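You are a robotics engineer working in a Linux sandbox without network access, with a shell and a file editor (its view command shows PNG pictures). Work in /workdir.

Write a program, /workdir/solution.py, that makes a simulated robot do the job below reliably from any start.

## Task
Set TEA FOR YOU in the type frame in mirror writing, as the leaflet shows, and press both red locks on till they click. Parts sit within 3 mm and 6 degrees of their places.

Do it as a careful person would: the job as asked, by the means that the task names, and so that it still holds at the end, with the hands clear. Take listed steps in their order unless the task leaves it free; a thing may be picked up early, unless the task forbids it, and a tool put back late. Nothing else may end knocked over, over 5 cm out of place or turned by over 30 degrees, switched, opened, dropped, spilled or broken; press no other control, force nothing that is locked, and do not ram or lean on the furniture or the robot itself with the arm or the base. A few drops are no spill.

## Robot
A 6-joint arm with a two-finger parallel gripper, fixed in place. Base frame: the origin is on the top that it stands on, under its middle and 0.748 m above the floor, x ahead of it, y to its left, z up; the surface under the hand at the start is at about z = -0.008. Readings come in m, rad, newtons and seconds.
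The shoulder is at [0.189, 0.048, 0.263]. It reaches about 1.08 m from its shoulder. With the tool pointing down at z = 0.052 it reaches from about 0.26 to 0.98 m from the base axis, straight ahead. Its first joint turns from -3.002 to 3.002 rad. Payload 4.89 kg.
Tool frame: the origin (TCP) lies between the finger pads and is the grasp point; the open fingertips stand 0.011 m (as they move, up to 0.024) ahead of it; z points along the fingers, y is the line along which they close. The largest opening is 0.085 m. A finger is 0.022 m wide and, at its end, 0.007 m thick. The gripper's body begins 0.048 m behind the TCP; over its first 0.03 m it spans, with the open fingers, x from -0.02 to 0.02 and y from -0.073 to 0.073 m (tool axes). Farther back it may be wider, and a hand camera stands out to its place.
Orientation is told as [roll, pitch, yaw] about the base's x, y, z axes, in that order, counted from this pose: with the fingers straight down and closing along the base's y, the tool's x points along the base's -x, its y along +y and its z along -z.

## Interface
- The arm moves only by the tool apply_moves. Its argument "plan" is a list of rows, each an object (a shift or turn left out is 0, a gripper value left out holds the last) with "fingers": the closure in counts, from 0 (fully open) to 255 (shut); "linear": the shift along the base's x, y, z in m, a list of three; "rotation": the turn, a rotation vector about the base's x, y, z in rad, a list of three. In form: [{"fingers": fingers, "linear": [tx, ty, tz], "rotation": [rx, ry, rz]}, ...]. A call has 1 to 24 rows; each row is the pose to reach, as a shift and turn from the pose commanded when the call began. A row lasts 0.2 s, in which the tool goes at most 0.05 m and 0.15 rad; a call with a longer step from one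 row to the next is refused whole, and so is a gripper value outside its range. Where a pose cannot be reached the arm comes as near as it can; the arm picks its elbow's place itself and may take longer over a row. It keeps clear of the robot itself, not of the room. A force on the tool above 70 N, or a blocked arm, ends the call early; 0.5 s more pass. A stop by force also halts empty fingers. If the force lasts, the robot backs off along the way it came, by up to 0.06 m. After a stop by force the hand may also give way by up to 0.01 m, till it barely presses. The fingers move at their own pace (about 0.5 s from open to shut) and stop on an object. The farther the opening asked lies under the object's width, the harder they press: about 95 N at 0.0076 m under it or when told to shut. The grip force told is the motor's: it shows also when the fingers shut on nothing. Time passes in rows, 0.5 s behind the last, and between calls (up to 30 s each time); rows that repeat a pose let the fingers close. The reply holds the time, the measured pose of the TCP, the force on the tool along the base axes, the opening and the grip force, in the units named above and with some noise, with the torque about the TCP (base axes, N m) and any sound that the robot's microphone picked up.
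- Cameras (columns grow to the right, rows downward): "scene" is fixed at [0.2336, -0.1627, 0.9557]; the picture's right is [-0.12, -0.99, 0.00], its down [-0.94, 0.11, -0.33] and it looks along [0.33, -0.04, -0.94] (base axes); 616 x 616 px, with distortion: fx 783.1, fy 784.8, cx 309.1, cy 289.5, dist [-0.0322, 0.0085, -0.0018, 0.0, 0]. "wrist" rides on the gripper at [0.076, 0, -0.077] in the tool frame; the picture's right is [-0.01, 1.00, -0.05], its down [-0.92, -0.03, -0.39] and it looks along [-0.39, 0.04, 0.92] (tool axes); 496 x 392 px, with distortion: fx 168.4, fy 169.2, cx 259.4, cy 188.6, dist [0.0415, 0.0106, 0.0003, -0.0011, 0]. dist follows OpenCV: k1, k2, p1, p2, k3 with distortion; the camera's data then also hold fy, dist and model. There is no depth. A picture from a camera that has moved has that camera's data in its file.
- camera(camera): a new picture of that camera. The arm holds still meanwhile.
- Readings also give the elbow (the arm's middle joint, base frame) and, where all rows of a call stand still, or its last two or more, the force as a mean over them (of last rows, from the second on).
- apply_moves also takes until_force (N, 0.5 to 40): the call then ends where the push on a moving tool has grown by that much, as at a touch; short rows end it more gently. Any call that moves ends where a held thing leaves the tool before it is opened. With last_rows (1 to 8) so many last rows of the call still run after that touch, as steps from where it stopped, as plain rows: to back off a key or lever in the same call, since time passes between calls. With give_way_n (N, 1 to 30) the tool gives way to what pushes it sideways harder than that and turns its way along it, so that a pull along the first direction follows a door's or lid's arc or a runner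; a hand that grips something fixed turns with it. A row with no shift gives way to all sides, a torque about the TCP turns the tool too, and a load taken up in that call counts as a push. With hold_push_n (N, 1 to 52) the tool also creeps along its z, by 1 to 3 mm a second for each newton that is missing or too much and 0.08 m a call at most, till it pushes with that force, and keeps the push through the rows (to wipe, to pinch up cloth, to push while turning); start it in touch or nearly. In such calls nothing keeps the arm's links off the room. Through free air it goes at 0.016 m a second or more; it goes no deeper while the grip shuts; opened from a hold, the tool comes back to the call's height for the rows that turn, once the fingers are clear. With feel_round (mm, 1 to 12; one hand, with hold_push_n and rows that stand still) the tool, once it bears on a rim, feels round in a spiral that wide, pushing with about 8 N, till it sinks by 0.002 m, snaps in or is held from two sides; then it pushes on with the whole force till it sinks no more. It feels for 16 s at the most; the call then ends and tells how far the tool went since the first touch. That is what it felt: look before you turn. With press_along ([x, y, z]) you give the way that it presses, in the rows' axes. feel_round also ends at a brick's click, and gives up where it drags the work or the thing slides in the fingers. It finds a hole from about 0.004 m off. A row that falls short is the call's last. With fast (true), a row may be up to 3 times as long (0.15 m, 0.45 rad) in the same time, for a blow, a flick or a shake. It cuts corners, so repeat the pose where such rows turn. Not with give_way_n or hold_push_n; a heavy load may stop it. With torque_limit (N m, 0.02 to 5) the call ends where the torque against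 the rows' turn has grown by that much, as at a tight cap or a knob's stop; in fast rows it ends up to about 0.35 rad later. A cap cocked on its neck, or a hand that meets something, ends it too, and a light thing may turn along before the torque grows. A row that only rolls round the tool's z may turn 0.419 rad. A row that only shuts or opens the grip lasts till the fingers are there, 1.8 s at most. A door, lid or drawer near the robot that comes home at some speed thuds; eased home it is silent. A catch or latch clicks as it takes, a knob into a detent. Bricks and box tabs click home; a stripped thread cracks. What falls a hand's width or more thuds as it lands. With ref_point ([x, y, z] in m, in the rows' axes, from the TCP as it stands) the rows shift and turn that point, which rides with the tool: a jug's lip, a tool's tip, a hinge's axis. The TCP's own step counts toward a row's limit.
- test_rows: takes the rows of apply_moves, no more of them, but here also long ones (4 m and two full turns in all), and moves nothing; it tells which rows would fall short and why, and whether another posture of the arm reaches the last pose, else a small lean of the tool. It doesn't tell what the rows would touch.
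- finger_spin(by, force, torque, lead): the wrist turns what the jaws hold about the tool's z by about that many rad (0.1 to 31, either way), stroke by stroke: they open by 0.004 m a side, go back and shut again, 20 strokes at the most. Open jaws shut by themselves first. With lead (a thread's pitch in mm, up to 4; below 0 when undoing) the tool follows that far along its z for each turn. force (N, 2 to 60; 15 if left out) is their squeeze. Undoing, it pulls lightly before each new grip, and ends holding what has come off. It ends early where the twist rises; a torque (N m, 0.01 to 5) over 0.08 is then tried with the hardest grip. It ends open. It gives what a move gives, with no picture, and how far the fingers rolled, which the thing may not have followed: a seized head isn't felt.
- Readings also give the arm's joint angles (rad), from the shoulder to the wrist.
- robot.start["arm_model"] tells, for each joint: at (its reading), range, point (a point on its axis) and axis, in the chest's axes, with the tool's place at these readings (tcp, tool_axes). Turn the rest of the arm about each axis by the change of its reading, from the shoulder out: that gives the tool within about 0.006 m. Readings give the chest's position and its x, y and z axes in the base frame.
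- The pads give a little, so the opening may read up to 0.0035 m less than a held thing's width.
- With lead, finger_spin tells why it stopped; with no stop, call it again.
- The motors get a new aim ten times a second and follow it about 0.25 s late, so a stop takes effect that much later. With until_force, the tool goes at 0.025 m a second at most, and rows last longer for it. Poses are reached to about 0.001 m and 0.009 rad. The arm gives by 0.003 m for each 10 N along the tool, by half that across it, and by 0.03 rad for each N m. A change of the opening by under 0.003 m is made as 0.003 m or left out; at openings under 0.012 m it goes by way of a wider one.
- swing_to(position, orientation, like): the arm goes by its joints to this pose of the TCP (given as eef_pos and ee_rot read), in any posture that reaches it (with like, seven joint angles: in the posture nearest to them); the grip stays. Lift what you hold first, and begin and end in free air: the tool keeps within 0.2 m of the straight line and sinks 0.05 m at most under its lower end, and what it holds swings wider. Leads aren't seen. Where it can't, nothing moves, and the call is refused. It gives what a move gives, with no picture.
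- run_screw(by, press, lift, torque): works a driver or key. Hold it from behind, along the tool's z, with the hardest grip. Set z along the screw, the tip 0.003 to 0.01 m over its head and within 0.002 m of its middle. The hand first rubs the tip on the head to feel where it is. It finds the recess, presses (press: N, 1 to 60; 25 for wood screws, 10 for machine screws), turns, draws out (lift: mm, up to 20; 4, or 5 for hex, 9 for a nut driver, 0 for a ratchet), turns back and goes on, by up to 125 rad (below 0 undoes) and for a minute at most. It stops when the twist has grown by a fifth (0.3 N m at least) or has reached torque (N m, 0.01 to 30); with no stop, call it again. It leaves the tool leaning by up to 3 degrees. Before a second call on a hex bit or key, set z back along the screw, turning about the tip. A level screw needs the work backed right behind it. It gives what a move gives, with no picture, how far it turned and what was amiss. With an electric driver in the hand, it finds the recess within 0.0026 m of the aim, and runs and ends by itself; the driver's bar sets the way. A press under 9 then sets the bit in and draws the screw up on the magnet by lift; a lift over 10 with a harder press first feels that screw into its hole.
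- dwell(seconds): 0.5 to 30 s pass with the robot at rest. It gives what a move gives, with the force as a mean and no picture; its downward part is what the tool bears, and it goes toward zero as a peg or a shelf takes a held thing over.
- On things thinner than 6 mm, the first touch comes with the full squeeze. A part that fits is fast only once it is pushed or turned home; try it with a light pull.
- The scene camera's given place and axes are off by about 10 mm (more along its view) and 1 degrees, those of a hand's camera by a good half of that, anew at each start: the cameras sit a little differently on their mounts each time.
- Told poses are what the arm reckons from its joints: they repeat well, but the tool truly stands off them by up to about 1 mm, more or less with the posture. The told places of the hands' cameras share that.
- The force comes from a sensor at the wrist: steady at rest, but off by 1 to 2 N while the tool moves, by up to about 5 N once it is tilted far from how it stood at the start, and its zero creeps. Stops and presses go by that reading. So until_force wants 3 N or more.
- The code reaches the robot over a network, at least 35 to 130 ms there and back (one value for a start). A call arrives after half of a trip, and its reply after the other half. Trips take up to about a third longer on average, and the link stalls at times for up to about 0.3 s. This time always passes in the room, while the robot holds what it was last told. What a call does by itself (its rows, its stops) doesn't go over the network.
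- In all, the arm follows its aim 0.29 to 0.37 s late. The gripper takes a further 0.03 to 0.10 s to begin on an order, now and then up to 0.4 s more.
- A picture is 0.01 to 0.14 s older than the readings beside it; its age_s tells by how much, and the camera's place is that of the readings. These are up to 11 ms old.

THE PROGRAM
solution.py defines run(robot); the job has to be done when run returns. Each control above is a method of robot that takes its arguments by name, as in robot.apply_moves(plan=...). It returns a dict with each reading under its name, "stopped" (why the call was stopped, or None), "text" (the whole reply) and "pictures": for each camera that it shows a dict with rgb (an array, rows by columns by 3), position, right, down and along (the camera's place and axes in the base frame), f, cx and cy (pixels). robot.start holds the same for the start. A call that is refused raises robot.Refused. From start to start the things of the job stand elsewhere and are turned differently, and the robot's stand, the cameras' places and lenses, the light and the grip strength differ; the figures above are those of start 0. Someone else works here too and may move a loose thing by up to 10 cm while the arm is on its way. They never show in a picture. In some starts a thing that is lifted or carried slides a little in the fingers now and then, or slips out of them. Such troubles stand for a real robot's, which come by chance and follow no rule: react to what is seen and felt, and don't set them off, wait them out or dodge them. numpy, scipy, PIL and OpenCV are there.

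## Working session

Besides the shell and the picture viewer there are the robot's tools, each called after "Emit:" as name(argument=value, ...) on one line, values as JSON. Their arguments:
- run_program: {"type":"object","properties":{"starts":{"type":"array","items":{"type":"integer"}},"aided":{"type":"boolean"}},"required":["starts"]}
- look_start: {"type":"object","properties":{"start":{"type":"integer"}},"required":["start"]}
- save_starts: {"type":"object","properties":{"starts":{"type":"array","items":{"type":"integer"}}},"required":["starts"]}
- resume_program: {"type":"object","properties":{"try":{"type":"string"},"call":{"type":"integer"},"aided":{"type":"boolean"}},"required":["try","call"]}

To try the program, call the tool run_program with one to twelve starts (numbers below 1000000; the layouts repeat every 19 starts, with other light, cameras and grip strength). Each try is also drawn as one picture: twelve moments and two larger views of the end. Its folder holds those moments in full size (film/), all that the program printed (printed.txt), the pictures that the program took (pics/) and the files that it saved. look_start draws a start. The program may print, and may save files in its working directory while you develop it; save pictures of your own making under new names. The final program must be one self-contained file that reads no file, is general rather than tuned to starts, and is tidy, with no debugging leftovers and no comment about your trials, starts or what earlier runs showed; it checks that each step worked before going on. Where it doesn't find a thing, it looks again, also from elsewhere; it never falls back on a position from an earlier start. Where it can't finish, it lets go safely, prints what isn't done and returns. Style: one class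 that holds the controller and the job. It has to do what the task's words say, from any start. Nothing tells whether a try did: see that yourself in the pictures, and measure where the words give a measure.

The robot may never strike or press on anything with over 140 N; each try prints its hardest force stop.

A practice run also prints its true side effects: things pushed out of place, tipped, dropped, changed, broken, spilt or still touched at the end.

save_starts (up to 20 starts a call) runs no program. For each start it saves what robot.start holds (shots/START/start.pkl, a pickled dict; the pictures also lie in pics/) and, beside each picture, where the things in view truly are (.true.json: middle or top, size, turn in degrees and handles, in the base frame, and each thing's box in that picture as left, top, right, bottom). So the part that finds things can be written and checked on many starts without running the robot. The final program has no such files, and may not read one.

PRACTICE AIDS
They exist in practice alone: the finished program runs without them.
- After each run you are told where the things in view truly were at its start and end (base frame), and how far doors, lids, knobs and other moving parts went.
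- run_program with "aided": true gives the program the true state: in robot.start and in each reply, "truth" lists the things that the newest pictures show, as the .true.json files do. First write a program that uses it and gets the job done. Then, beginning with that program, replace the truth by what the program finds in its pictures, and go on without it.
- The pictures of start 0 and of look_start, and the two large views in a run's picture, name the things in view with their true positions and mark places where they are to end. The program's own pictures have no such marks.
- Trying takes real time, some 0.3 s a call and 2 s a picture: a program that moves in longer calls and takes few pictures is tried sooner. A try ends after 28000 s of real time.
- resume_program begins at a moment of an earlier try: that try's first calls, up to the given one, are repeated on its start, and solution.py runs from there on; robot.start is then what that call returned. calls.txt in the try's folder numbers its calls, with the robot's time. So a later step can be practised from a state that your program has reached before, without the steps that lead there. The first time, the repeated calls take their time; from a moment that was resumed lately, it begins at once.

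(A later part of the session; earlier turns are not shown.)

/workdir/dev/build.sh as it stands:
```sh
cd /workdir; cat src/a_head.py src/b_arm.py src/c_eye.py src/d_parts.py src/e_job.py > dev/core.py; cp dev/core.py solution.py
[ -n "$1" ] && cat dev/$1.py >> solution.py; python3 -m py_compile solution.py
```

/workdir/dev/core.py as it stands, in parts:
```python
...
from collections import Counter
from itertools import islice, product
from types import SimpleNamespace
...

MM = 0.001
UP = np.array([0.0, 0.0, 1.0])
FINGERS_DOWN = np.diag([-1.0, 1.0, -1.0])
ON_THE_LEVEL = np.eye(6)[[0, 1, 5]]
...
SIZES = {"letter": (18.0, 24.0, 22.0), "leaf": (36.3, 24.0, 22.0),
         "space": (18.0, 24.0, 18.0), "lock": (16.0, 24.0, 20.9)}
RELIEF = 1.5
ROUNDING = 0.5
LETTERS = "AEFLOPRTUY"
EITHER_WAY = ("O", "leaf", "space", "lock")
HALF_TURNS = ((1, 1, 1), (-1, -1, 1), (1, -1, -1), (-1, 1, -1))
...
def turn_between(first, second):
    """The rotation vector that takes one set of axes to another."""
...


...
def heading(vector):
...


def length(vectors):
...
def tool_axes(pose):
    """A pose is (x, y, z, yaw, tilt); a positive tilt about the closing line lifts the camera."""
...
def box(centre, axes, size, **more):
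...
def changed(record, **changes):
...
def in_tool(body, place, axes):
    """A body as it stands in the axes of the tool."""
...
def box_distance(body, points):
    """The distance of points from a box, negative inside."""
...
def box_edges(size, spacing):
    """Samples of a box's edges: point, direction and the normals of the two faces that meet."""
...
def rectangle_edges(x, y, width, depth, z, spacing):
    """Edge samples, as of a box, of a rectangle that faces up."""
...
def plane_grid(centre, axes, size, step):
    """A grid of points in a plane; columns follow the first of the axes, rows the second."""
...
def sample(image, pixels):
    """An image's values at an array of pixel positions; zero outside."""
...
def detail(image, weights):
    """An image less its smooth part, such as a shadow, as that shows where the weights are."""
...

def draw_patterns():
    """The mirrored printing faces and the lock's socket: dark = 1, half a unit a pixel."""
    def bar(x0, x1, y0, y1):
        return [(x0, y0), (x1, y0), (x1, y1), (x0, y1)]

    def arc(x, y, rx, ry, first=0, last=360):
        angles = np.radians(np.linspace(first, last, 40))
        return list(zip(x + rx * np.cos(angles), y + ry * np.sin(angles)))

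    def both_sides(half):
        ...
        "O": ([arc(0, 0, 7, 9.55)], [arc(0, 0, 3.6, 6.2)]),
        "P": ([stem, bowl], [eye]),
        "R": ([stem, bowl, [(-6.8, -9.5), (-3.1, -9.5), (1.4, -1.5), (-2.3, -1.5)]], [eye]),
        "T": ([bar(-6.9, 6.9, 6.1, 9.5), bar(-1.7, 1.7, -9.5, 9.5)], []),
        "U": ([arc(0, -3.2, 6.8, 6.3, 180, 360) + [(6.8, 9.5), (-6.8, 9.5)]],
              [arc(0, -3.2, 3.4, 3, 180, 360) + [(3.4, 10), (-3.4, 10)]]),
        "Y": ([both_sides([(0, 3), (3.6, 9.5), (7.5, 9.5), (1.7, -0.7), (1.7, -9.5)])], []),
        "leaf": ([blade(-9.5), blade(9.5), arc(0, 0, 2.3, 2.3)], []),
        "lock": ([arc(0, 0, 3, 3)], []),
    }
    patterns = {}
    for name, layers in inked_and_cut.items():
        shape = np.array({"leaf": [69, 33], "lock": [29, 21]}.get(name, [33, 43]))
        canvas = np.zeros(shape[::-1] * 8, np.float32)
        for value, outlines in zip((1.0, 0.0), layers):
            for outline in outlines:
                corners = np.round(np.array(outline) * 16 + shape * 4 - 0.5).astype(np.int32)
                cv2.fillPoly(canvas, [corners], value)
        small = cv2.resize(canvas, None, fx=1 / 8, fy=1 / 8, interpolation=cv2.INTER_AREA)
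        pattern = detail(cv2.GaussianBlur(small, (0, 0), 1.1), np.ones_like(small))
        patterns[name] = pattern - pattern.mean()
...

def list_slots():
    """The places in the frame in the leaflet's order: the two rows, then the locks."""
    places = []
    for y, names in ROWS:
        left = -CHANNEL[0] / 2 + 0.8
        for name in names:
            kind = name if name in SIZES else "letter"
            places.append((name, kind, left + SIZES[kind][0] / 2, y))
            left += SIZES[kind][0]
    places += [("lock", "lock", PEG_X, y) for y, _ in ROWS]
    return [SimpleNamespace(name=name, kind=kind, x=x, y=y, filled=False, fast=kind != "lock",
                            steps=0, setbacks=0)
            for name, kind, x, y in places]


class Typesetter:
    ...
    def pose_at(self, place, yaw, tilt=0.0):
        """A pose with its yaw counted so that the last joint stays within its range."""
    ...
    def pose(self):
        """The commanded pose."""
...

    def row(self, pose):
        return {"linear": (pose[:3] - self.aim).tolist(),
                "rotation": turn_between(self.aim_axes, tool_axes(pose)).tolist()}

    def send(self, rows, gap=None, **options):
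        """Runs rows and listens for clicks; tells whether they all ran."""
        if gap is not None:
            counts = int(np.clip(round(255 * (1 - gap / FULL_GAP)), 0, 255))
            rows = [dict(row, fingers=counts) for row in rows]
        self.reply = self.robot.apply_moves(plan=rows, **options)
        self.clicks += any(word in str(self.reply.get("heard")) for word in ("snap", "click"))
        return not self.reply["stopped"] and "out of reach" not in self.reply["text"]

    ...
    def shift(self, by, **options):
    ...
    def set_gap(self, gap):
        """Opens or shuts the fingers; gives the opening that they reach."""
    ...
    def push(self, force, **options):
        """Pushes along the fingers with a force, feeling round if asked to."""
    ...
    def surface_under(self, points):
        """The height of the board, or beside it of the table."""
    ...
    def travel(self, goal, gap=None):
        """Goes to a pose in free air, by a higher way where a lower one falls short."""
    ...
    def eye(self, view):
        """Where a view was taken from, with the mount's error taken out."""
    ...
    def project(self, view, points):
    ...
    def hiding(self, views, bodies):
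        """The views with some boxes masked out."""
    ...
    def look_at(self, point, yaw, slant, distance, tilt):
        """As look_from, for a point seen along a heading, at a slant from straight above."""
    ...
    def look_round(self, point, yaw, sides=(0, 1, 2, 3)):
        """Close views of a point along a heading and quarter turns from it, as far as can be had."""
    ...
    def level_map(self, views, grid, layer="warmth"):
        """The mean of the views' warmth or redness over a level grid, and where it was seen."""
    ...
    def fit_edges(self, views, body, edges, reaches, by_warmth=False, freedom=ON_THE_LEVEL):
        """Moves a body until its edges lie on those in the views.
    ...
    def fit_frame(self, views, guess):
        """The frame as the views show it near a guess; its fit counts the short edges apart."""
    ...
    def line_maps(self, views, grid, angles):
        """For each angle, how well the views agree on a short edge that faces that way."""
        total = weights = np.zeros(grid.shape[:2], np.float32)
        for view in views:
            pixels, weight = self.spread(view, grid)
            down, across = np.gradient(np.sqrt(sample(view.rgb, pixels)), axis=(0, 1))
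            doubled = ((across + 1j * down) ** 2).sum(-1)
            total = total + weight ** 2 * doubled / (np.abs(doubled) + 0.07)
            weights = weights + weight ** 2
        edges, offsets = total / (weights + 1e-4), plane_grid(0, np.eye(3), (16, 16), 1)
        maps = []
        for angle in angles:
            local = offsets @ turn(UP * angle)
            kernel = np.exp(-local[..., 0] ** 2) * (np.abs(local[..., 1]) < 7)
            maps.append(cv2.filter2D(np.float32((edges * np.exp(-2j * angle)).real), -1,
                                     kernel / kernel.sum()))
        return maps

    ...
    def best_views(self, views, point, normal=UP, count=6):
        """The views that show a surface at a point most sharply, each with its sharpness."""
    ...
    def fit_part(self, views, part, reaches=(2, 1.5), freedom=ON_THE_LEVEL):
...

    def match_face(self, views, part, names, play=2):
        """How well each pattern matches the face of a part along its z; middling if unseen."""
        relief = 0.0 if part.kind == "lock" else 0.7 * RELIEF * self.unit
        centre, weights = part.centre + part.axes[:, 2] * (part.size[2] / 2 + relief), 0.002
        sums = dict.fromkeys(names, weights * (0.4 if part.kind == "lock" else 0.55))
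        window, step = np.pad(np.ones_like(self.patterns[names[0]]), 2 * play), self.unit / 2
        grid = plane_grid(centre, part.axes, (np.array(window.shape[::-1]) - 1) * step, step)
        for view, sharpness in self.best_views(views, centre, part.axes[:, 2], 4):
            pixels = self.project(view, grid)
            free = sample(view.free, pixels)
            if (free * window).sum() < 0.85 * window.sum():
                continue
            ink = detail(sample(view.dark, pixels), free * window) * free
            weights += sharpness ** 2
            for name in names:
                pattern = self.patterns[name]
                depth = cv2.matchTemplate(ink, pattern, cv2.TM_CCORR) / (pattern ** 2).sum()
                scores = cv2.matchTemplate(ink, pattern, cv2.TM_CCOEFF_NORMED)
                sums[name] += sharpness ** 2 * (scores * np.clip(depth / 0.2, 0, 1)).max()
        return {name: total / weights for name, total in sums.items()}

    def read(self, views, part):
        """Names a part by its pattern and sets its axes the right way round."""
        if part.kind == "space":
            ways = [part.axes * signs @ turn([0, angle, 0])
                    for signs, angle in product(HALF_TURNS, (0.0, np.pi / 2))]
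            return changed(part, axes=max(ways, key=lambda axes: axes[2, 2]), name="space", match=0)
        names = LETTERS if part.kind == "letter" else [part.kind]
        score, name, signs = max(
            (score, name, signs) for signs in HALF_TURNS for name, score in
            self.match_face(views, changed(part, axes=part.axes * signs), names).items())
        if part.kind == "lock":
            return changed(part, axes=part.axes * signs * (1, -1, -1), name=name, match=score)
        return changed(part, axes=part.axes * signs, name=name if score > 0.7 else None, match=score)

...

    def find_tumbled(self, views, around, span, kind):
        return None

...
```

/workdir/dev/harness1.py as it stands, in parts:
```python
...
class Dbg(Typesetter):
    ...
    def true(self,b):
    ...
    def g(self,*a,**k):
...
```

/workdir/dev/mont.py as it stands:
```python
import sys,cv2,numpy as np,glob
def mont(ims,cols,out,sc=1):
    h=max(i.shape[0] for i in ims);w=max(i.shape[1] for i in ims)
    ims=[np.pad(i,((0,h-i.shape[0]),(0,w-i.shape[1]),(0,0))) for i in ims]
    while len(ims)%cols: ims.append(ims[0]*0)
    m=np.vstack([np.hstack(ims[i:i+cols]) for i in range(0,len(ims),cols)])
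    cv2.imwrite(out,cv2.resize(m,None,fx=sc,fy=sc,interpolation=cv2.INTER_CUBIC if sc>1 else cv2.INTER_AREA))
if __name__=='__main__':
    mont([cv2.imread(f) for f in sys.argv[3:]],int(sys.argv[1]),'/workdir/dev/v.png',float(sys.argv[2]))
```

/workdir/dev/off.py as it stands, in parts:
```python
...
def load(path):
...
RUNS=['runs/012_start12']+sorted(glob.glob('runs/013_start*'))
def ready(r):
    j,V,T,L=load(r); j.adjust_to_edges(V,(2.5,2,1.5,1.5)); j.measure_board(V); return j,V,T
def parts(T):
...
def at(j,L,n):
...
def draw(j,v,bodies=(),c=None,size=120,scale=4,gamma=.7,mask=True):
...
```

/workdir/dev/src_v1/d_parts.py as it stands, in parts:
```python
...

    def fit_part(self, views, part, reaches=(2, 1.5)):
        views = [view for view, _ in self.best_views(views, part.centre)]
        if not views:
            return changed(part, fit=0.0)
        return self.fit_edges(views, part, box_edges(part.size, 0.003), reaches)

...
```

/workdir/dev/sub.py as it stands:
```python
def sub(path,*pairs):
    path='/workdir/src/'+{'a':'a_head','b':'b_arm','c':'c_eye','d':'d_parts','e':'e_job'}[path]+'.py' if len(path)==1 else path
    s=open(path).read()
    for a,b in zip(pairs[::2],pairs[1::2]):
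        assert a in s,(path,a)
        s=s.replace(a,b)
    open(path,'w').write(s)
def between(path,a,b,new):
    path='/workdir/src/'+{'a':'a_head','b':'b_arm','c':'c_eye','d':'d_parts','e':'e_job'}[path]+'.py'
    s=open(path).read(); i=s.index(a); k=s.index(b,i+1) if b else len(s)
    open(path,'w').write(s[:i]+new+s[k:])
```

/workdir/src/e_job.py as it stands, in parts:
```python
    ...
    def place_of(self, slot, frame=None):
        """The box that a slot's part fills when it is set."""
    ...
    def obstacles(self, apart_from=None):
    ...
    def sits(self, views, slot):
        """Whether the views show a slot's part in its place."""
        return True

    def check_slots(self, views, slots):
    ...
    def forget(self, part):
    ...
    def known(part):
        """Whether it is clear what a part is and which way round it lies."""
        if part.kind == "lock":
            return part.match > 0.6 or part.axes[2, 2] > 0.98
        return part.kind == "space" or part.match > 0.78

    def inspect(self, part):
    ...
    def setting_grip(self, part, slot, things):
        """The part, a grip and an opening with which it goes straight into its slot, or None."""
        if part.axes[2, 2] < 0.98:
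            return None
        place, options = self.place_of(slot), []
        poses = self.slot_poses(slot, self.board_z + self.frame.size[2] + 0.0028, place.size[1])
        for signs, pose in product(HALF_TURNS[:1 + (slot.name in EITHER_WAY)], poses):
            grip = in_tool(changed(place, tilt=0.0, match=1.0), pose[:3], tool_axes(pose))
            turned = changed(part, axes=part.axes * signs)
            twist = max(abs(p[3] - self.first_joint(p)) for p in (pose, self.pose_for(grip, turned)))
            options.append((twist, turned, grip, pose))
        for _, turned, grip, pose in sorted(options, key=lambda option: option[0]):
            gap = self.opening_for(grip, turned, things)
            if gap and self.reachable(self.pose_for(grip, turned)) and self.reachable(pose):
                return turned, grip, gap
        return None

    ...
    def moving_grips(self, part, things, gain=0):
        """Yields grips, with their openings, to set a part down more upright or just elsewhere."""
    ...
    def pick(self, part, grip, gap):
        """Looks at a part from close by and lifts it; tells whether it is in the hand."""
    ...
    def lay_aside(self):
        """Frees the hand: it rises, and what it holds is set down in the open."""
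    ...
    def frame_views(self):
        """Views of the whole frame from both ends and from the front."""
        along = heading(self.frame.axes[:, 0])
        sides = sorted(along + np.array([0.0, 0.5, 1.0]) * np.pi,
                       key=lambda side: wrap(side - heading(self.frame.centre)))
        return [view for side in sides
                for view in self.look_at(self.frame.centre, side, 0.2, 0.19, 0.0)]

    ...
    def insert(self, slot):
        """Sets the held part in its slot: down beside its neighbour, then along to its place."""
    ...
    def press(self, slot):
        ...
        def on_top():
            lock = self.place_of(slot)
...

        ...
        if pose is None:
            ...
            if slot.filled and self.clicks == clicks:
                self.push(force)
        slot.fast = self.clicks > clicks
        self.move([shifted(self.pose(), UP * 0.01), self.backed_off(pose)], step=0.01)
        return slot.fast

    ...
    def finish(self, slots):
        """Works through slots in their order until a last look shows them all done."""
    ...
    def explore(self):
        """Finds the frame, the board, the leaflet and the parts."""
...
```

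```bash
cd /workdir && cat > /tmp/ed.py <<'E'
import sys; sys.path.insert(0,'dev')
from sub import *
between('b','    def row(','    def send','''    def row(self, pose):
        """A pose as a row of a plan; a turn of more than half a circle keeps its direction."""
        rotation = turn_between(self.aim_axes, tool_axes(pose))
        if abs(pose[3] - self.pose()[3] - rotation[2]) > np.pi:
            rotation *= 1 - 2 * np.pi / length(rotation)
        return {"linear": (pose[:3] - self.aim).tolist(), "rotation": rotation.tolist()}

''')
sub('a','''    """The mirrored printing faces and the lock's socket: dark = 1, half a unit a pixel."""''','''    """The mirrored printing faces: dark = 1, half a unit a pixel."""''',
'''        "lock": ([arc(0, 0, 3, 3)], []),
''','','''np.array({"leaf": [69, 33], "lock": [29, 21]}.get(name, [33, 43]))''','''np.array([69, 33] if name == "leaf" else [33, 43])''',
'''def list_slots():''','''def pattern_likeness(ink, pattern):
    """How well a picture of a face matches a pattern, from 0 to 1; a faint match counts less."""
    depth = cv2.matchTemplate(ink, pattern, cv2.TM_CCORR) / (pattern ** 2).sum()
    return (cv2.matchTemplate(ink, pattern, cv2.TM_CCOEFF_NORMED) * np.clip(depth / 0.2, 0, 1)).max()


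def socket_likeness(dark):
    """How much a lock's face varies in its middle against the rest, from 0 to 1."""
    marks = detail(dark - np.median(dark, 0), np.ones_like(dark))
    radius = length(plane_grid(0, np.eye(3), np.array(dark.shape[::-1]) - 1, 1)) / 2
    inner, outer = (np.sqrt(np.mean(marks[zone] ** 2)) for zone in (radius < 3.3, radius > 4.5))
    return min(1.0, inner / (outer + 0.004) / 2.3)


def list_slots():''')
between('d','    def match_face','    def read','''    def match_face(self, views, part, names, play=2):
        """How well each pattern matches the face of a part along its z; middling if unseen."""
        printed, step = part.kind != "lock", self.unit / 2
        centre = part.centre + part.axes[:, 2] * (part.size[2] / 2 + printed * RELIEF * self.unit)
        window = (np.pad(np.ones_like(self.patterns[names[0]]), 2 * play) if printed
                  else np.ones((37, 21)))
        grid = plane_grid(centre, part.axes, (np.array(window.shape[::-1]) - 1) * step, step)
        scores, weights = [[0.55] * len(names)], [0.002]
        for view, sharpness in self.best_views(views, centre, part.axes[:, 2], 4):
            pixels = self.project(view, grid)
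            dark, free = sample(view.dark, pixels), sample(view.free, pixels)
            if np.average(free, weights=window) > (0.85 if printed else 0.99):
                ink = detail(dark, free * window) * free
                scores.append([pattern_likeness(ink, self.patterns[name]) if printed
                               else socket_likeness(dark) for name in names])
                weights.append(sharpness ** 2)
        return dict(zip(names, np.average(scores, 0, weights)))

''')
sub('a','RELIEF = 1.5','RELIEF = 1.05')
sub('e','''        if part.kind == "lock":
            return part.match > 0.6 or part.axes[2, 2] > 0.98
        return part.kind == "space" or part.match > 0.78
''','''        return part.match > 0.78 or part.kind == "space" or (
            part.kind == "lock" and part.axes[2, 2] > 0.98)
''')
E
python3 /tmp/ed.py; sh dev/build.sh harness1; cat > dev/e21.py <<'E'
from off import *
from collections import defaultdict
S=defaultdict(list)
for r in sorted(glob.glob('runs/016_*')):
    j,V,T,L=load(r); groups=[]
    for n,p in enumerate(L['pics']):
        w=p['why']; tag='after' if w[-2:]==['insert','look'] else 'hover' if w[-2:]==['hover','look'] else 'fv' if 'frame_views' in w else 'survey' if 'survey' in w and 'recover' in w else None
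        if tag in('fv','survey') and groups and groups[-1][0]==tag and groups[-1][1][-1]==n-1: groups[-1][1].append(n)
        elif tag: groups.append((tag,[n]))
    for tag,ns in groups:
        at(j,L,ns[-1]); views=[V[n] for n in ns]
        if tag!='after': j.frame=j.fit_frame(views,j.frame)
        filled=[s for s in j.slots if s.filled]; empty=[s for s in j.slots if not s.filled]
        for s in (filled[-1:]+empty[:1] if tag in('after','hover') else j.slots):
            q=j.place_of(s); top=q.centre+UP*q.size[2]/2
            bv=[v for v,_ in j.best_views(views,top,UP,3)]
            if not bv: continue
            m=j.match_face(views,q,[s.name],3)[s.name] if s.kind!='space' else 0
            f=j.fit_edges(bv,q,rectangle_edges(0,0,*(q.size[:2]-.0005),q.size[2]/2,.002),(2,1.5))
            f2=j.fit_part(j.hiding(bv,[]),q)
            red,seen=j.level_map(bv,plane_grid(top,q.axes,q.size*.6,MM),'redness')
            S[(s.kind if s.kind!='leaf' else 'letter',tag if tag in('fv','survey') else 'one',s.filled)].append((m,f.fit,length(f.centre-q.centre)*1e3,np.percentile(red,20)-j.grey_red))
np.set_printoptions(precision=2)
for k in sorted(S):
    a=np.array(S[k]); print(k,len(a),*[f'{n}{np.percentile(a[:,i],[0,50,100])}' for i,n in enumerate(['m','fit','off','red'])])
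j,V,T,L=load('runs/016_start5'); at(j,L,17); p=[p for p in j.loose if p.kind=='space'][-1]; print(vars(p),(p.centre-j.board.centre)@j.board.axes)
cv2.imwrite('pics/a.png',np.hstack([draw(j,v,[p],p.centre,60,5) for v,_ in j.best_views(V[:17],p.centre)]))
E
python3 dev/e21.py
```

```text
('letter', 'fv', False) 11 m[0.   0.05 0.53] fit[0.27 0.35 0.55] off[0.39 0.98 1.3 ] red[-0.03 -0.    0.01]
('letter', 'fv', True) 99 m[0.9  0.96 0.98] fit[0.68 0.9  0.99] off[0.06 0.44 1.09] red[0.06 0.11 0.21]
('letter', 'one', False) 39 m[0.   0.06 0.56] fit[0.3  0.68 1.  ] off[0.03 0.74 1.87] red[-0.01  0.01  0.24]
('letter', 'one', True) 72 m[0.55 0.94 0.98] fit[0.53 0.93 1.03] off[0.07 0.52 1.52] red[0.06 0.13 0.2 ]
('letter', 'survey', False) 14 m[0.02 0.14 0.33] fit[0.19 0.3  0.5 ] off[0.09 0.41 1.18] red[-0.03 -0.02 -0.  ]
('letter', 'survey', True) 41 m[0.87 0.95 0.97] fit[0.65 0.88 1.  ] off[0.18 0.5  1.15] red[0.09 0.12 0.19]
('lock', 'fv', False) 12 m[0.22 0.31 0.49] fit[0.25 0.48 0.74] off[0.8  1.23 1.41] red[-0.01 -0.01  0.07]
('lock', 'fv', np.True_) 8 m[0.19 0.23 0.34] fit[0.84 0.87 0.96] off[0.05 0.32 0.57] red[0.87 1.02 1.14]
('lock', 'one', False) 10 m[0.06 0.13 0.19] fit[0.3  0.47 0.74] off[0.28 0.69 1.21] red[-0.02 -0.01  0.04]
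('lock', 'one', True) 17 m[0.19 0.27 0.55] fit[0.57 0.82 0.99] off[0.12 0.54 2.17] red[0.74 1.11 1.25]
('lock', 'survey', False) 10 m[0.27 0.42 0.62] fit[0.2  0.36 0.59] off[0.09 0.48 1.71] red[-0.02 -0.    0.08]
('space', 'fv', False) 1 m[0. 0. 0.] fit[0.33 0.33 0.33] off[1.4 1.4 1.4] red[-0.01 -0.01 -0.01]
('space', 'fv', True) 9 m[0. 0. 0.] fit[0.63 0.77 0.82] off[0.15 0.39 0.74] red[0.17 0.2  0.32]
('space', 'one', False) 4 m[0. 0. 0.] fit[0.49 0.59 0.65] off[0.31 0.88 1.62] red[0.01 0.04 0.15]
('space', 'one', True) 9 m[0. 0. 0.] fit[0.81 0.88 0.96] off[0.15 0.44 1.17] red[0.22 0.27 0.4 ]
('space', 'survey', False) 2 m[0. 0. 0.] fit[0.23 0.31 0.4 ] off[0.04 0.27 0.5 ] red[-0.02 -0.01 -0.01]
('space', 'survey', True) 3 m[0. 0. 0.] fit[0.69 0.76 0.84] off[0.5  0.6  1.01] red[0.24 0.24 0.27]
{'centre': array([ 0.14, -0.17,  0.02]), 'axes': array([[-0.06,  0.  , -1.  ],
       [-1.  , -0.  ,  0.06],
       [ 0.  ,  1.  ,  0.  ]]), 'size': array([0.02, 0.02, 0.02]), 'kind': 'space', 'name': 'space', 'fit': np.float64(0.7275476849540359), 'match': 0, 'score': np.float64(1.2481798327430373)} [-0.25 -0.09  0.01]
```

View /workdir/pics/a.png

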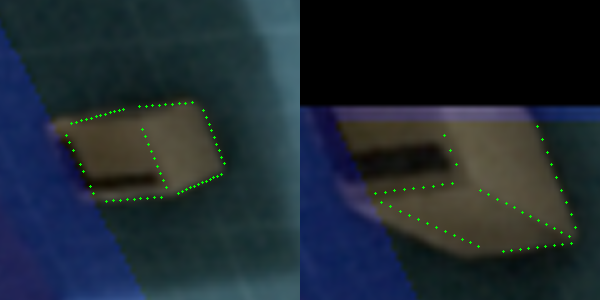

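```bash
cd /workdir && cat > /tmp/ed.py <<'E'
import sys; sys.path.insert(0,'dev')
from sub import *
sub('e','''        """Whether the views show a slot's part in its place."""
        return True
''','''        """Whether the views show a slot's part in its place, by its outline and its face."""
        place = self.place_of(slot)
        top = place.centre + UP * place.size[2] / 2
        views = [view for view, _ in self.best_views(views, top, count=4)]
        if not views:
            return False
        rim = rectangle_edges(0, 0, *place.size[:2] - ROUNDING * self.unit, place.size[2] / 2, 0.002)
        seen = self.fit_edges(views, place, rim, (2.5, 1.5), freedom=np.eye(6)[[0, 1, 2, 5]])
        if seen.fit < 0.55 or length(seen.centre - place.centre) > 0.003:
            return False
        if slot.kind in PLAIN_REDNESS:
            redness, _ = self.level_map(views, plane_grid(top, seen.axes, seen.size / 2, MM), "redness")
            return np.median(redness) - self.grey_red > PLAIN_REDNESS[slot.kind]
        return self.match_face(views, seen, [slot.name])[slot.name] > 0.7
''','''        return part.match > 0.78 or part.kind == "space" or (
            part.kind == "lock" and part.axes[2, 2] > 0.98)
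''','''        if part.kind == "space":
            return part.score > 1.5
        return part.match > 0.78 or (part.kind == "lock" and part.axes[2, 2] > 0.98)
''','''            grip = in_tool(changed(place, tilt=0.0, match=1.0), pose[:3], tool_axes(pose))
''','''            grip = in_tool(changed(part, tilt=0.0, **vars(place)), pose[:3], tool_axes(pose))
''','''                self.push(force)
        slot.fast''','''                self.push(force)
        if slot.filled and self.clicks == clicks:
            self.shift(-UP * 0.003, step=MM / 2)
        slot.fast''')
sub('a','''EITHER_WAY =''','''PLAIN_REDNESS = {"space": 0.1, "lock": 0.5}
EITHER_WAY =''')
E
python3 /tmp/ed.py; sh dev/build.sh harness1; cat > dev/e21.py <<'E'
from off import *
from collections import defaultdict
S=defaultdict(list)
for r in sys.argv[1:]:
    j,V,T,L=load(r); groups=[]
    for n,p in enumerate(L['pics']):
        w=p['why']; tag='after' if w[-2:]==['insert','look'] else 'fv' if 'frame_views' in w else 'survey' if 'survey' in w and 'recover' in w else None
        if tag in('fv','survey') and groups and groups[-1][0]==tag and groups[-1][1][-1]==n-1: groups[-1][1].append(n)
        elif tag: groups.append((tag,[n]))
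    for tag,ns in groups:
        at(j,L,ns[-1]); views=[V[n] for n in ns]
        if tag!='after': j.frame=j.fit_frame(views,j.frame)
        filled=[s for s in j.slots if s.filled]; empty=[s for s in j.slots if not s.filled]; F=j.frame
        for s in (filled[-1:]+empty[:1] if tag in('after','hover') else j.slots):
            j.frame=F; S[tag,bool(s.filled)].append(j.sits(views,s))
            if s.filled:
                j.frame=changed(F,centre=F.centre-UP*.0077); S[tag,'raised'].append(j.sits(views,s))
for k in S: print(k,sum(S[k]),'of',len(S[k]))
E
python3 dev/e21.py runs/016_*; grep -h "frame pic [0-9]* 1 " runs/016*/trace.txt | awk '{print $6}' | sort -n | head -12 | xargs
```

```text
('after', True) 22 of 56
('after', 'raised') 1 of 56
('after', False) 0 of 52
('survey', True) 44 of 44
('survey', 'raised') 11 of 44
('survey', False) 0 of 26
('fv', True) 111 of 116
('fv', 'raised') 46 of 116
('fv', False) 0 of 24
0.73 0.73 0.76 0.78 0.79 0.81 0.81 0.83 0.84 0.85 0.85 0.86
```

```bash
cd /workdir && cat > /tmp/ed.py <<'E'
import sys; sys.path.insert(0,'dev')
from sub import *
sub('e','(2.5, 1.5), freedom=np.eye(6)[[0, 1, 2, 5]])','(2, 1.5))','seen.fit < 0.55 or length(seen.centre - place.centre) > 0.003','seen.fit < 0.55 or length(seen.centre - place.centre) > 0.0027',
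'self.look_at(self.frame.centre, side, 0.2, 0.19, 0.0)','self.look_at(self.frame.centre, side, 0.3, 0.19, 0.0)')
E
python3 /tmp/ed.py; sh dev/build.sh harness1; python3 dev/e21.py runs/016_*
cat dev/harness1.py > dev/harness2.py; cat >> dev/harness2.py <<'E'
class Job(Dbg):
    def run(self):
        rng=np.random.default_rng(int(self.robot.start['pictures']['wrist']['cx']*100))
        self.explore(); self.finish(self.slots[:3])
        for k in range(10):
            cand=[p for p in self.loose if not getattr(p,'thrown',0)]
            if not cand: break
            part=min(cand,key=lambda p:(p.kind=='letter')*.7+rng.random())
            things=self.obstacles(part); g=next((g for g in self.moving_grips(part,things) if abs(g[0].tilt)<.1),None)
            self.forget(part)
            if not g or not self.pick(part,*g): self.lay_aside(); continue
            if k%2==0: spot=self.frame.centre+self.frame.axes@(-.09+.045*(k//2)+rng.uniform(-.005,.005),rng.choice([-1,1])*rng.choice([.01,.035,.05,.012]),0)
            else: spot=self.board.centre+self.board.axes@(rng.uniform(-.05,.25)*np.sign(self.board.axes[:,0]@self.board.centre),-self.board.size[1]/2-.003,0)
            pose=self.pose_at(np.r_[spot[:2],self.board_z+.075],heading(spot)+rng.uniform(-1,1),rng.uniform(-.3,.3))
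            self.travel(pose); self.set_gap(.05); self.held=None
            self.look_round(np.r_[spot[:2],self.board_z+.02]+np.r_[rng.uniform(-.03,.03,2),0],heading(self.frame.axes[:,0]))
            print('THROWN',k,part.kind,part.name,len(self.robot.pics)-1,list(np.round(spot,3)),self.true(box(spot,np.eye(3),(0,0,0))))
            self.robot.pics[-1]['thrown']=(part.kind,part.name,spot)
E
sh dev/build.sh harness2
```

```text
('after', True) 55 of 56
('after', 'raised') 9 of 56
('after', False) 2 of 52
('survey', True) 44 of 44
('survey', 'raised') 3 of 44
('survey', False) 0 of 26
('fv', True) 116 of 116
('fv', 'raised') 75 of 116
('fv', False) 0 of 24
```

Emit:
run_program(starts=[1,8,28,33], aided=true)

```text
start 1: the program ran to its end; ended at 621 s after 504 calls; force stops 0; side effects: none; picture: runs/017_start1/film.png
truly, at the start (base frame, m): leaf block middle [0.487, -0.415, 0.018], turned 6.0 degrees; letter a block middle [0.182, -0.476, 0.006], turned 143.0 degrees; letter e block middle [0.259, -0.753, 0.018], turned 132.0 degrees; letter t block middle [0.327, -0.109, 0.006], turned -74.0 degrees; leaf block middle [0.423, -0.203, 0.018], turned 153.0 degrees; letter u block middle [0.233, -0.686, 0.018], turned 92.0 degrees; letter o block middle [0.178, -0.562, 0.006], turned 117.0 degrees; letter y block middle [0.3, -0.285, 0.018], turned -27.0 degrees; space block middle [0.44, -0.286, 0.015], turned -178.0 degrees; letter r block middle [0.38, -0.734, 0.018], turned -155.0 degrees; letter o block middle [0.425, -0.337, 0.018], turned -62.0 degrees; letter f block middle [0.407, -0.595, 0.018], turned 68.0 degrees; red lock middle [0.419, -0.416, 0.014], turned -120.0 degrees; red lock middle [0.463, -0.334, 0.014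], turned 173.0 degrees; letter p block middle [0.275, -0.644, 0.018], turned -75.0 degrees; type frame middle [0.331, -0.436, 0.014], turned -83.0 degrees
truly, at the end (base frame, m): leaf block middle [0.305, -0.402, 0.028], turned -79.0 degrees; letter a block middle [0.35, -0.407, 0.026], turned -83.0 degrees; letter e block middle [0.351, -0.425, 0.026], turned -83.0 degrees; letter t block middle [0.161, -0.383, 0.003], turned 106.0 degrees; leaf block middle [0.347, -0.381, 0.026], turned 97.0 degrees; letter u block middle [0.417, -0.489, 0.015], turned 7.0 degrees; letter o block middle [0.175, -0.569, 0.006], turned 113.0 degrees; letter y block middle [0.357, -0.445, 0.027], turned 7.0 degrees; space block middle [0.098, -0.423, 0.003], turned 36.0 degrees; letter r block middle [0.38, -0.734, 0.018], turned -155.0 degrees; letter o block middle [0.358, -0.477, 0.026], turned 7.0 degrees; letter f block middle [0.407, -0.595, 0.018], turned 68.0 degrees; red lock middle [0.173, -0.527, 0.002], turned -76.0 degrees; red lock middle [0.311, -0.322, 0.017], turned 83.0 degrees; letter p block middle [0.215, -0.775, 0.006], turned -136.0 degrees; type frame middle [0.331, -0.436, 0.014], turned -83.0 degrees
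THROWN 9 letter P 75 [np.float64(0.224), np.float64(-0.682), np.float64(0.007)] TRUE letter p block off [ -9.  -93.5  -0.6] dyaw 44 tilt 180
cpu 29 pics 76 tests 164 clicks 0 fails [] [] worst [1. 0.] bad [('T', 'letter y block', array([2.7, 2.8, 1.6]), 90.0), ('leaf', 'letter o block', array([ 8.2, -0.1,  0.6]), 90.0)] (11)

start 8: the program ran to its end; ended at 589 s after 458 calls; force stops 0; side effects: none; picture: runs/017_start8/film.png
truly, at the start (base frame, m): leaf block middle [0.344, -0.444, 0.021], turned 68.0 degrees; letter a block middle [0.317, -0.538, 0.021], turned 82.0 degrees; letter e block middle [0.084, -0.392, 0.021], turned -12.0 degrees; letter t block middle [0.132, -0.416, 0.021], turned -128.0 degrees; leaf block middle [0.335, -0.581, 0.021], turned -35.0 degrees; letter u block middle [0.216, -0.714, 0.021], turned 76.0 degrees; letter o block middle [0.116, -0.524, 0.021], turned -82.0 degrees; letter y block middle [0.285, -0.251, 0.021], turned -84.0 degrees; space block middle [0.265, -0.366, 0.018], turned 118.0 degrees; letter r block middle [0.071, -0.76, 0.021], turned 83.0 degrees; letter o block middle [0.296, -0.419, 0.021], turned -84.0 degrees; letter f block middle [0.292, -0.714, 0.021], turned 6.0 degrees; red lock middle [0.334, -0.635, 0.017], turned -9.0 degrees; red lock middle [0.299, -0.664, 0.017], turned 169.0 degrees; leaflet middle [0.486, -0.548, 0.13], turned -99.0 degrees
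truly, at the end (base frame, m): leaf block middle [0.23, -0.455, 0.028], turned 80.0 degrees; letter a block middle [0.226, -0.481, 0.028], turned -100.0 degrees; letter e block middle [0.223, -0.499, 0.028], turned -99.0 degrees; letter t block middle [0.142, -0.362, 0.021], turned -128.0 degrees; leaf block middle [0.041, -0.658, 0.021], turned -161.0 degrees; letter u block middle [0.292, -0.568, 0.018], turned -4.0 degrees; letter o block middle [0.184, -0.465, 0.026], turned 154.0 degrees; letter y block middle [0.285, -0.251, 0.021], turned -84.0 degrees; space block middle [0.265, -0.366, 0.018], turned 118.0 degrees; letter r block middle [-0.015, -0.485, 0.009], turned 12.0 degrees; letter o block middle [0.296, -0.419, 0.021], turned -84.0 degrees; letter f block middle [0.158, -0.64, 0.021], turned -48.0 degrees; red lock middle [0.233, -0.4, 0.021], turned -10.0 degrees; red lock middle [0.265, -0.505, 0.021], turned 6.0 degrees; type frame middle [0.2, -0.503, 0.017], turned -99.0 degrees; teal project board middle [0.22, -0.506, 0.003], turned -99.0 degrees
THROWN 9 letter R 79 [np.float64(0.066), np.float64(-0.467), np.float64(0.009)] TRUE letter r block off [-81.3 -18.2  -0.1] dyaw 12 tilt 180
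cpu 28 pics 80 tests 123 clicks 0 fails [] [] worst [0.8 1. ] bad [('T', 'letter e block', array([-16.9,   0.1,  -0.5]), 0.0), ('leaf', 'letter e block', array([-43.5,   0.1,  -0.5]), 0.0)] (11)

start 28: the program ran to its end; ended at 547 s after 472 calls; force stops 0; side effects: none; picture: runs/017_start28/film.png
truly, at the start (base frame, m): leaf block middle [0.415, -0.618, 0.013], turned -124.0 degrees; letter a block middle [0.176, -0.324, 0.001], turned 103.0 degrees; letter e block middle [0.257, -0.408, 0.013], turned -179.0 degrees; letter t block middle [0.562, -0.457, 0.013], turned 162.0 degrees; leaf block middle [0.357, -0.26, 0.013], turned 5.0 degrees; letter u block middle [0.264, -0.644, 0.001], turned 91.0 degrees; letter o block middle [0.525, -0.621, 0.013], turned -80.0 degrees; letter y block middle [0.504, -0.332, 0.013], turned 108.0 degrees; space block middle [0.288, -0.433, 0.01], turned 123.0 degrees; letter r block middle [0.488, -0.592, 0.013], turned -125.0 degrees; letter o block middle [0.451, -0.31, 0.013], turned 151.0 degrees; letter f block middle [0.387, -0.151, 0.013], turned -135.0 degrees; red lock middle [0.502, -0.264, 0.009], turned 132.0 degrees; red lock middle [0.525, -0.551, 0.009], turned -119.0 degrees; leaflet middle [0.66, -0.329, 0.123], turned -77.0 degrees; type frame middle [0.379, -0.395, 0.009], turned -77.0 degrees
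truly, at the end (base frame, m): leaf block middle [0.262, -0.71, 0.001], turned 13.0 degrees; letter a block middle [0.393, -0.366, 0.02], turned -77.0 degrees; letter e block middle [0.397, -0.383, 0.02], turned -78.0 degrees; letter t block middle [0.504, -0.474, 0.013], turned 155.0 degrees; leaf block middle [0.388, -0.34, 0.02], turned -77.0 degrees; letter u block middle [0.26, -0.638, 0.001], turned 106.0 degrees; letter o block middle [0.525, -0.621, 0.013], turned -80.0 degrees; letter y block middle [0.381, -0.531, 0.01], turned 14.0 degrees; space block middle [0.232, -0.525, -0.001], turned -67.0 degrees; letter r block middle [0.369, -0.448, 0.021], turned 105.0 degrees; letter o block middle [0.186, -0.45, -0.001], turned 4.0 degrees; letter f block middle [0.387, -0.151, 0.013], turned -135.0 degrees; red lock middle [0.281, -0.28, 0.009], turned 27.0 degrees; red lock middle [0.334, -0.363, 0.024], turned 171.0 degrees; letter p block middle [0.354, -0.388, 0.023], turned 133.0 degrees; type frame middle [0.378, -0.395, 0.009], turned -77.0 degrees
THROWN 8 letter Y 73 [np.float64(0.349), np.float64(-0.491), np.float64(0.009)] TRUE letter r block off [19.8 42.9 12.1] dyaw -75 tilt 90
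cpu 28 pics 74 tests 160 clicks 0 fails [] [] worst [1. 1.] bad [('T', 'letter e block', array([-16.5,  -0.1,  -0.1]), 1.0), ('leaf', 'letter e block', array([-42.2,  -0.1,  -0.1]), 1.0)] (11)

start 33: the program ran to its end; ended at 646 s after 508 calls; force stops 0; side effects: none; picture: runs/017_start33/film.png
truly, at the start (base frame, m): leaf block middle [0.483, -0.536, 0.017], turned -97.0 degrees; letter a block middle [0.17, -0.451, 0.005], turned -57.0 degrees; letter e block middle [0.477, -0.264, 0.017], turned 32.0 degrees; letter t block middle [0.424, -0.499, 0.017], turned -33.0 degrees; leaf block middle [0.419, -0.303, 0.017], turned 133.0 degrees; letter u block middle [0.428, -0.194, 0.017], turned 38.0 degrees; letter o block middle [0.144, -0.355, 0.005], turned 93.0 degrees; letter y block middle [0.379, -0.546, 0.017], turned 84.0 degrees; space block middle [0.448, -0.409, 0.014], turned -78.0 degrees; letter r block middle [0.364, -0.281, 0.017], turned -170.0 degrees; letter o block middle [0.247, -0.723, 0.017], turned 79.0 degrees; letter f block middle [0.361, -0.685, 0.017], turned -56.0 degrees; red lock middle [0.285, -0.693, 0.013], turned -116.0 degrees; red lock middle [0.324, -0.561, 0.013], turned -46.0 degrees; leaflet middle [0.612, -0.42, 0.126], turned -88.0 degrees; teal project board middle [0.343, -0.431, 0.0], turned -88.0 degrees
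truly, at the end (base frame, m): leaf block middle [0.112, -0.543, 0.005], turned -119.0 degrees; letter a block middle [0.342, -0.406, 0.024], turned -88.0 degrees; letter e block middle [0.343, -0.423, 0.024], turned -88.0 degrees; letter t block middle [0.301, -0.474, 0.028], turned 84.0 degrees; leaf block middle [0.342, -0.38, 0.024], turned 91.0 degrees; letter u block middle [0.428, -0.194, 0.017], turned 38.0 degrees; letter o block middle [0.149, -0.354, 0.005], turned 108.0 degrees; letter y block middle [0.403, -0.382, 0.014], turned -156.0 degrees; space block middle [0.22, -0.387, 0.014], turned -2.0 degrees; letter r block middle [0.364, -0.281, 0.017], turned -170.0 degrees; letter o block middle [0.281, -0.591, 0.014], turned 165.0 degrees; letter f block middle [0.119, -0.365, 0.002], turned -86.0 degrees; red lock middle [0.249, -0.359, 0.016], turned 145.0 degrees; red lock middle [0.133, -0.51, 0.004], turned -125.0 degrees; type frame middle [0.322, -0.43, 0.013], turned -88.0 degrees; teal project board middle [0.343, -0.431, 0.0], turned -88.0 degrees
THROWN 8 letter O 75 [np.float64(0.313), np.float64(-0.521), np.float64(0.013)] TRUE letter t block off [-11.8  47.   14.7] dyaw 84 tilt 58
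cpu 28 pics 76 tests 171 clicks 0 fails [] [] worst [1.6 1. ] bad [('T', 'letter e block', array([-15.3,   0.1,  -0.1]), 0.0), ('leaf', 'letter e block', array([-40.9,   0.1,  -0.1]), 0.0)] (11)
```

```bash
cd /workdir && cat > /tmp/ed.py <<'E'
import sys; sys.path.insert(0,'dev')
from sub import *
sub('a','''def draw_patterns():''','''def edge_directions(rgb):
    """Per pixel a complex number: an edge's strength, up to 1, at twice the angle that it faces."""
    down, across = np.gradient(np.sqrt(rgb), axis=(0, 1))
    doubled = ((across + 1j * down) ** 2).sum(-1)
    return doubled / (np.abs(doubled) + 0.07)


def draw_patterns():''')
sub('d','''            down, across = np.gradient(np.sqrt(sample(view.rgb, pixels)), axis=(0, 1))
            doubled = ((across + 1j * down) ** 2).sum(-1)
            total = total + weight ** 2 * doubled / (np.abs(doubled) + 0.07)
''','''            total = total + weight ** 2 * edge_directions(sample(view.rgb, pixels))
''')
between('d','    def find_tumbled',None,'''    def likely_centres(self, views, around, span, kind):
        """Free points near a spot that every view shows in a part's colour and among edges."""
        points = plane_grid(np.r_[around[:2], 0.0], np.eye(3), (span, span), 0.002).reshape(-1, 3)
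        points[:, 2] = self.surface_under(points)
        points = points + UP * np.arange(0.008, 0.044, 0.002)[:, None, None]
        votes = seen = np.zeros(points.shape[:2])
        for view in views:
            redness = cv2.blur(view.redness, (5, 5)) - self.grey_red
            coloured = np.float32((redness > 0.04) & ((redness > 0.55) == (kind == "lock")))
            edges = cv2.GaussianBlur(np.abs(edge_directions(view.rgb)) ** 2, (0, 0), 10)
            pixels = self.project(view, points)
            free = sample(view.free, pixels)
            votes = votes + free * np.log(sample(cv2.blur(coloured, (13, 13)) ** 4 * edges, pixels) + 1e-3)
            seen = seen + free
        points, votes = points[seen > 1.5], votes[seen > 1.5] / seen[seen > 1.5]
        points = points[np.argsort(-votes)[:30000]]
        for thing in self.obstacles():
            points = points[box_distance(thing, points) > (-0.001 if thing is self.frame else 0.007)]
        return points[:2500]

    def edge_agreement(self, views, maps, edges, centres, axes):
        """For many poses of a box at once: how well its edges lie along those in the views."""
        points = centres[:, None] + edges[:, 0] @ axes.swapaxes(1, 2)
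        ahead = points + MM * edges[:, 1] @ axes.swapaxes(1, 2)
        total, count = 0.0, 12.0
        for view, directions in zip(views, maps):
            eyes = np.einsum("nj,njk->nk", self.eye(view) - centres, axes)
            facing = np.maximum(*[eyes @ edges[:, n].T - (edges[:, 0] * edges[:, n]).sum(1)
                                  for n in (2, 3)])
            pixels = self.project(view, points)
            weights = (facing > 0) * sample(view.free, pixels)
            along = (self.project(view, ahead) - pixels) @ [1, 1j] + 1e-9
            found = sample(directions, pixels) @ [1, 1j]
            total = total - (weights * (found * along.conj() / along).real).sum(1)
            count = count + weights.sum(1)
        return total / count

    def find_tumbled(self, views, around, span, kind):
        """A part that may lie at any angle near a spot, by a random search; None if there is none."""
        size, dice = np.array(SIZES[kind]) * self.unit, np.random.default_rng(0)
        centres = self.likely_centres(views, around, span, kind)
        if not len(centres):
            return None
        views = self.hiding(views, self.obstacles(apart_from=self.frame)) if HIDE else views
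        directions = [edge_directions(view.rgb) for view in views]
        centres = dice.choice(centres, 24000)
        turns = Rotation.from_quat(dice.normal(size=(len(centres), 4)))
        for blur in (2.5, 2.0, 1.5, 1.0, 0.7):
            maps = [cv2.GaussianBlur(np.float32(np.dstack([d.real, d.imag])), (0, 0), blur)
                    for d in directions]
            scores = self.edge_agreement(views, maps, box_edges(size, 1), centres, turns.as_matrix())
            best = np.repeat(np.argsort(-scores)[:150], 50)
            centres = centres[best] + dice.normal(0, 0.6 * MM * blur, (len(best), 3))
            turns = Rotation.from_rotvec(dice.normal(0, 0.05 * blur, (len(best), 3))) * turns[best]
        fits = []
        for order in permutations(range(3)):
            axes = turns[:50].mean().as_matrix()[:, order]
            guess = box(centres[:50].mean(0), axes * np.linalg.det(axes), size, kind=kind)
            part = self.read(views, self.fit_part(views, guess, (3, 2, 1.5, 1.5), np.eye(6)))
            fits.append(changed(part, score=2 * part.fit + 3 * max(0.0, part.match - 0.6) * (kind != "lock")))
        return max(fits, key=lambda part: part.score)

''')
sub('a','islice, product','islice, permutations, product','MM = 0.001\n','MM = 0.001\nHIDE = False\n')
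E
python3 /tmp/ed.py; sh dev/build.sh harness1; cat > dev/e22.py <<'E'
from off import *
def kind(t): return 'lock' if 'red' in t['name'] else t['name'].split()[0]
tiles=[]
core.HIDE=len(sys.argv)>2
for r in sorted(glob.glob('runs/017_*'))[int(sys.argv[1])::2]:
    j,V,T,L=load(r); thrown=[]
    for n,p in enumerate(L['pics']):
        if 'thrown' not in p: continue
        k,name,spot=p['thrown']; at(j,L,n); ns=[m for m in range(n-3,n+1) if L['pics'][m]['why'][-5:-3]==['look_round','look_at'] or 'look_round' in L['pics'][m]['why']]
        T=parts(sum((L['pics'][m]['truth'] for m in ns),[]))
        def there(q): return any(length(q.centre-t['centre'])<.005 for t in T)
        j.loose=[q for q in j.loose+thrown if there(q)]
        c=[t for t in T if kind(t)==k and all(length(q.centre-t['centre'])>.005 for q in j.obstacles()[1:])]
        t=min(c,key=lambda t:length(spot-t['centre'])) if c else None
        around=spot if t is None or np.abs(t['centre']-spot).max()<.06 else (spot+2*np.array(t['centre']))/3
        t0=time.time(); views=[V[m] for m in ns]; q=j.find_tumbled(views,around,.14,k); t0=time.time()-t0
        if q is None or t is None: print(r[-2:],n,k,name,q,t); continue
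        e=length(q.centre-t['centre'])*1e3
        print(r[-2:],n,len(ns),k,name,'->',q.name,f"err {e:.1f} fit {q.fit:.2f} m {q.match:.2f} tilt {np.degrees(np.arccos(q.axes[2,2])):.0f} true {t['tilt']} z {(t['centre'][2]-j.board_z)*1e3:.0f} {t0:.0f}s",'<<<'*int(e>3))
        thrown.append(q if e<3 else box(t['centre'],np.eye(3),(.02,.02,.02)))
        tiles.append(draw(j,j.best_views(views,q.centre)[0][0],[q],q.centre,70,3))
mont(tiles,7,f'pics/a{sys.argv[1]}.png')
E
export OMP_NUM_THREADS=1; python3 dev/e22.py 0 > /tmp/o0 2>&1 & python3 dev/e22.py 1 > /tmp/o1 2>&1; wait; cat /tmp/o0 /tmp/o1
```

```text
t1 35 4 lock lock -> lock err 0.7 fit 0.90 m 1.00 tilt 180 true 180 z 10 1s 
t1 40 4 space space -> space err 0.5 fit 0.90 m 0.00 tilt 0 true 180 z -4 1s 
t1 45 4 leaf leaf -> None err 0.9 fit 0.94 m 0.55 tilt 155 true 155 z 21 1s 
t1 50 4 lock lock -> lock err 0.5 fit 0.88 m 0.99 tilt 90 true 90 z -5 1s 
t1 55 4 letter Y -> Y err 1.1 fit 0.89 m 0.83 tilt 90 true 90 z 20 1s 
t1 60 4 letter O -> O err 1.5 fit 0.82 m 0.93 tilt 75 true 74 z 19 1s 
t1 65 4 letter T -> T err 0.5 fit 0.83 m 0.82 tilt 90 true 90 z -4 1s 
t1 70 4 letter U -> U err 1.0 fit 0.92 m 0.82 tilt 89 true 90 z 8 1s 
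t1 75 4 letter P -> None err 1.2 fit 0.90 m 0.55 tilt 179 true 180 z -1 1s 
33 35 4 lock lock -> lock err 0.4 fit 0.78 m 1.00 tilt 179 true 180 z 10 1s 
33 40 4 lock lock -> lock err 0.6 fit 0.82 m 0.55 tilt 1 true 0 z -2 1s 
33 45 4 space space -> space err 0.7 fit 0.84 m 0.00 tilt 1 true 90 z 8 1s 
33 50 4 leaf leaf -> leaf err 1.3 fit 0.77 m 0.86 tilt 91 true 90 z -1 1s 
33 55 4 letter Y -> Y err 0.8 fit 0.82 m 0.81 tilt 91 true 90 z 8 1s 
33 60 4 letter P -> None err 0.9 fit 0.77 m 0.55 tilt 180 true 180 z -1 1s 
33 65 4 letter T -> T err 0.6 fit 0.73 m 0.87 tilt 58 true 58 z 22 1s 
33 70 4 letter F -> O err 1.1 fit 0.66 m 0.96 tilt 3 true 0 z -1 1s 
33 75 4 letter O -> O err 0.4 fit 0.74 m 0.86 tilt 92 true 90 z 8 1s 
28 34 4 lock lock -> lock err 0.8 fit 0.91 m 0.71 tilt 91 true 90 z 8 1s 
28 39 4 space space -> space err 0.7 fit 0.94 m 0.00 tilt 1 true 90 z -2 1s 
28 44 4 lock lock -> lock err 0.3 fit 0.94 m 1.00 tilt 91 true 90 z 23 1s 
28 49 4 leaf leaf -> None err 75.0 fit 0.50 m 0.18 tilt 87 true 90 z -0 1s <<<
28 54 4 letter P -> None err 1.2 fit 0.88 m 0.55 tilt 133 true 132 z 22 1s 
28 59 4 letter O -> O err 1.2 fit 0.85 m 0.79 tilt 89 true 90 z -2 2s 
28 64 4 letter R -> R err 0.7 fit 0.86 m 0.88 tilt 90 true 90 z 20 1s 
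28 73 4 letter Y -> Y err 0.4 fit 0.93 m 0.89 tilt 91 true 90 z 9 1s 
t8 34 4 lock lock -> lock err 0.7 fit 0.95 m 0.79 tilt 90 true 90 z 12 1s 
t8 39 4 space space -> space err 116.3 fit 0.82 m 0.00 tilt 75 true 0 z 9 1s <<<
t8 44 4 letter O -> None err 0.9 fit 0.87 m 0.62 tilt 90 true 90 z 17 1s 
t8 49 4 leaf leaf -> leaf err 1.3 fit 0.94 m 0.93 tilt 1 true 0 z 12 1s 
t8 54 4 lock lock -> lock err 0.3 fit 0.91 m 0.70 tilt 90 true 90 z 12 1s 
t8 64 4 letter U -> None err 0.6 fit 0.91 m 0.63 tilt 89 true 90 z 9 1s 
t8 69 4 letter P -> P err 0.9 fit 0.89 m 0.86 tilt 90 true 90 z -3 1s 
t8 74 4 letter F -> None err 0.9 fit 0.91 m 0.55 tilt 179 true 180 z 12 1s 
t8 79 4 letter R -> None err 0.7 fit 0.85 m 0.55 tilt 179 true 180 z -0 1s 
```

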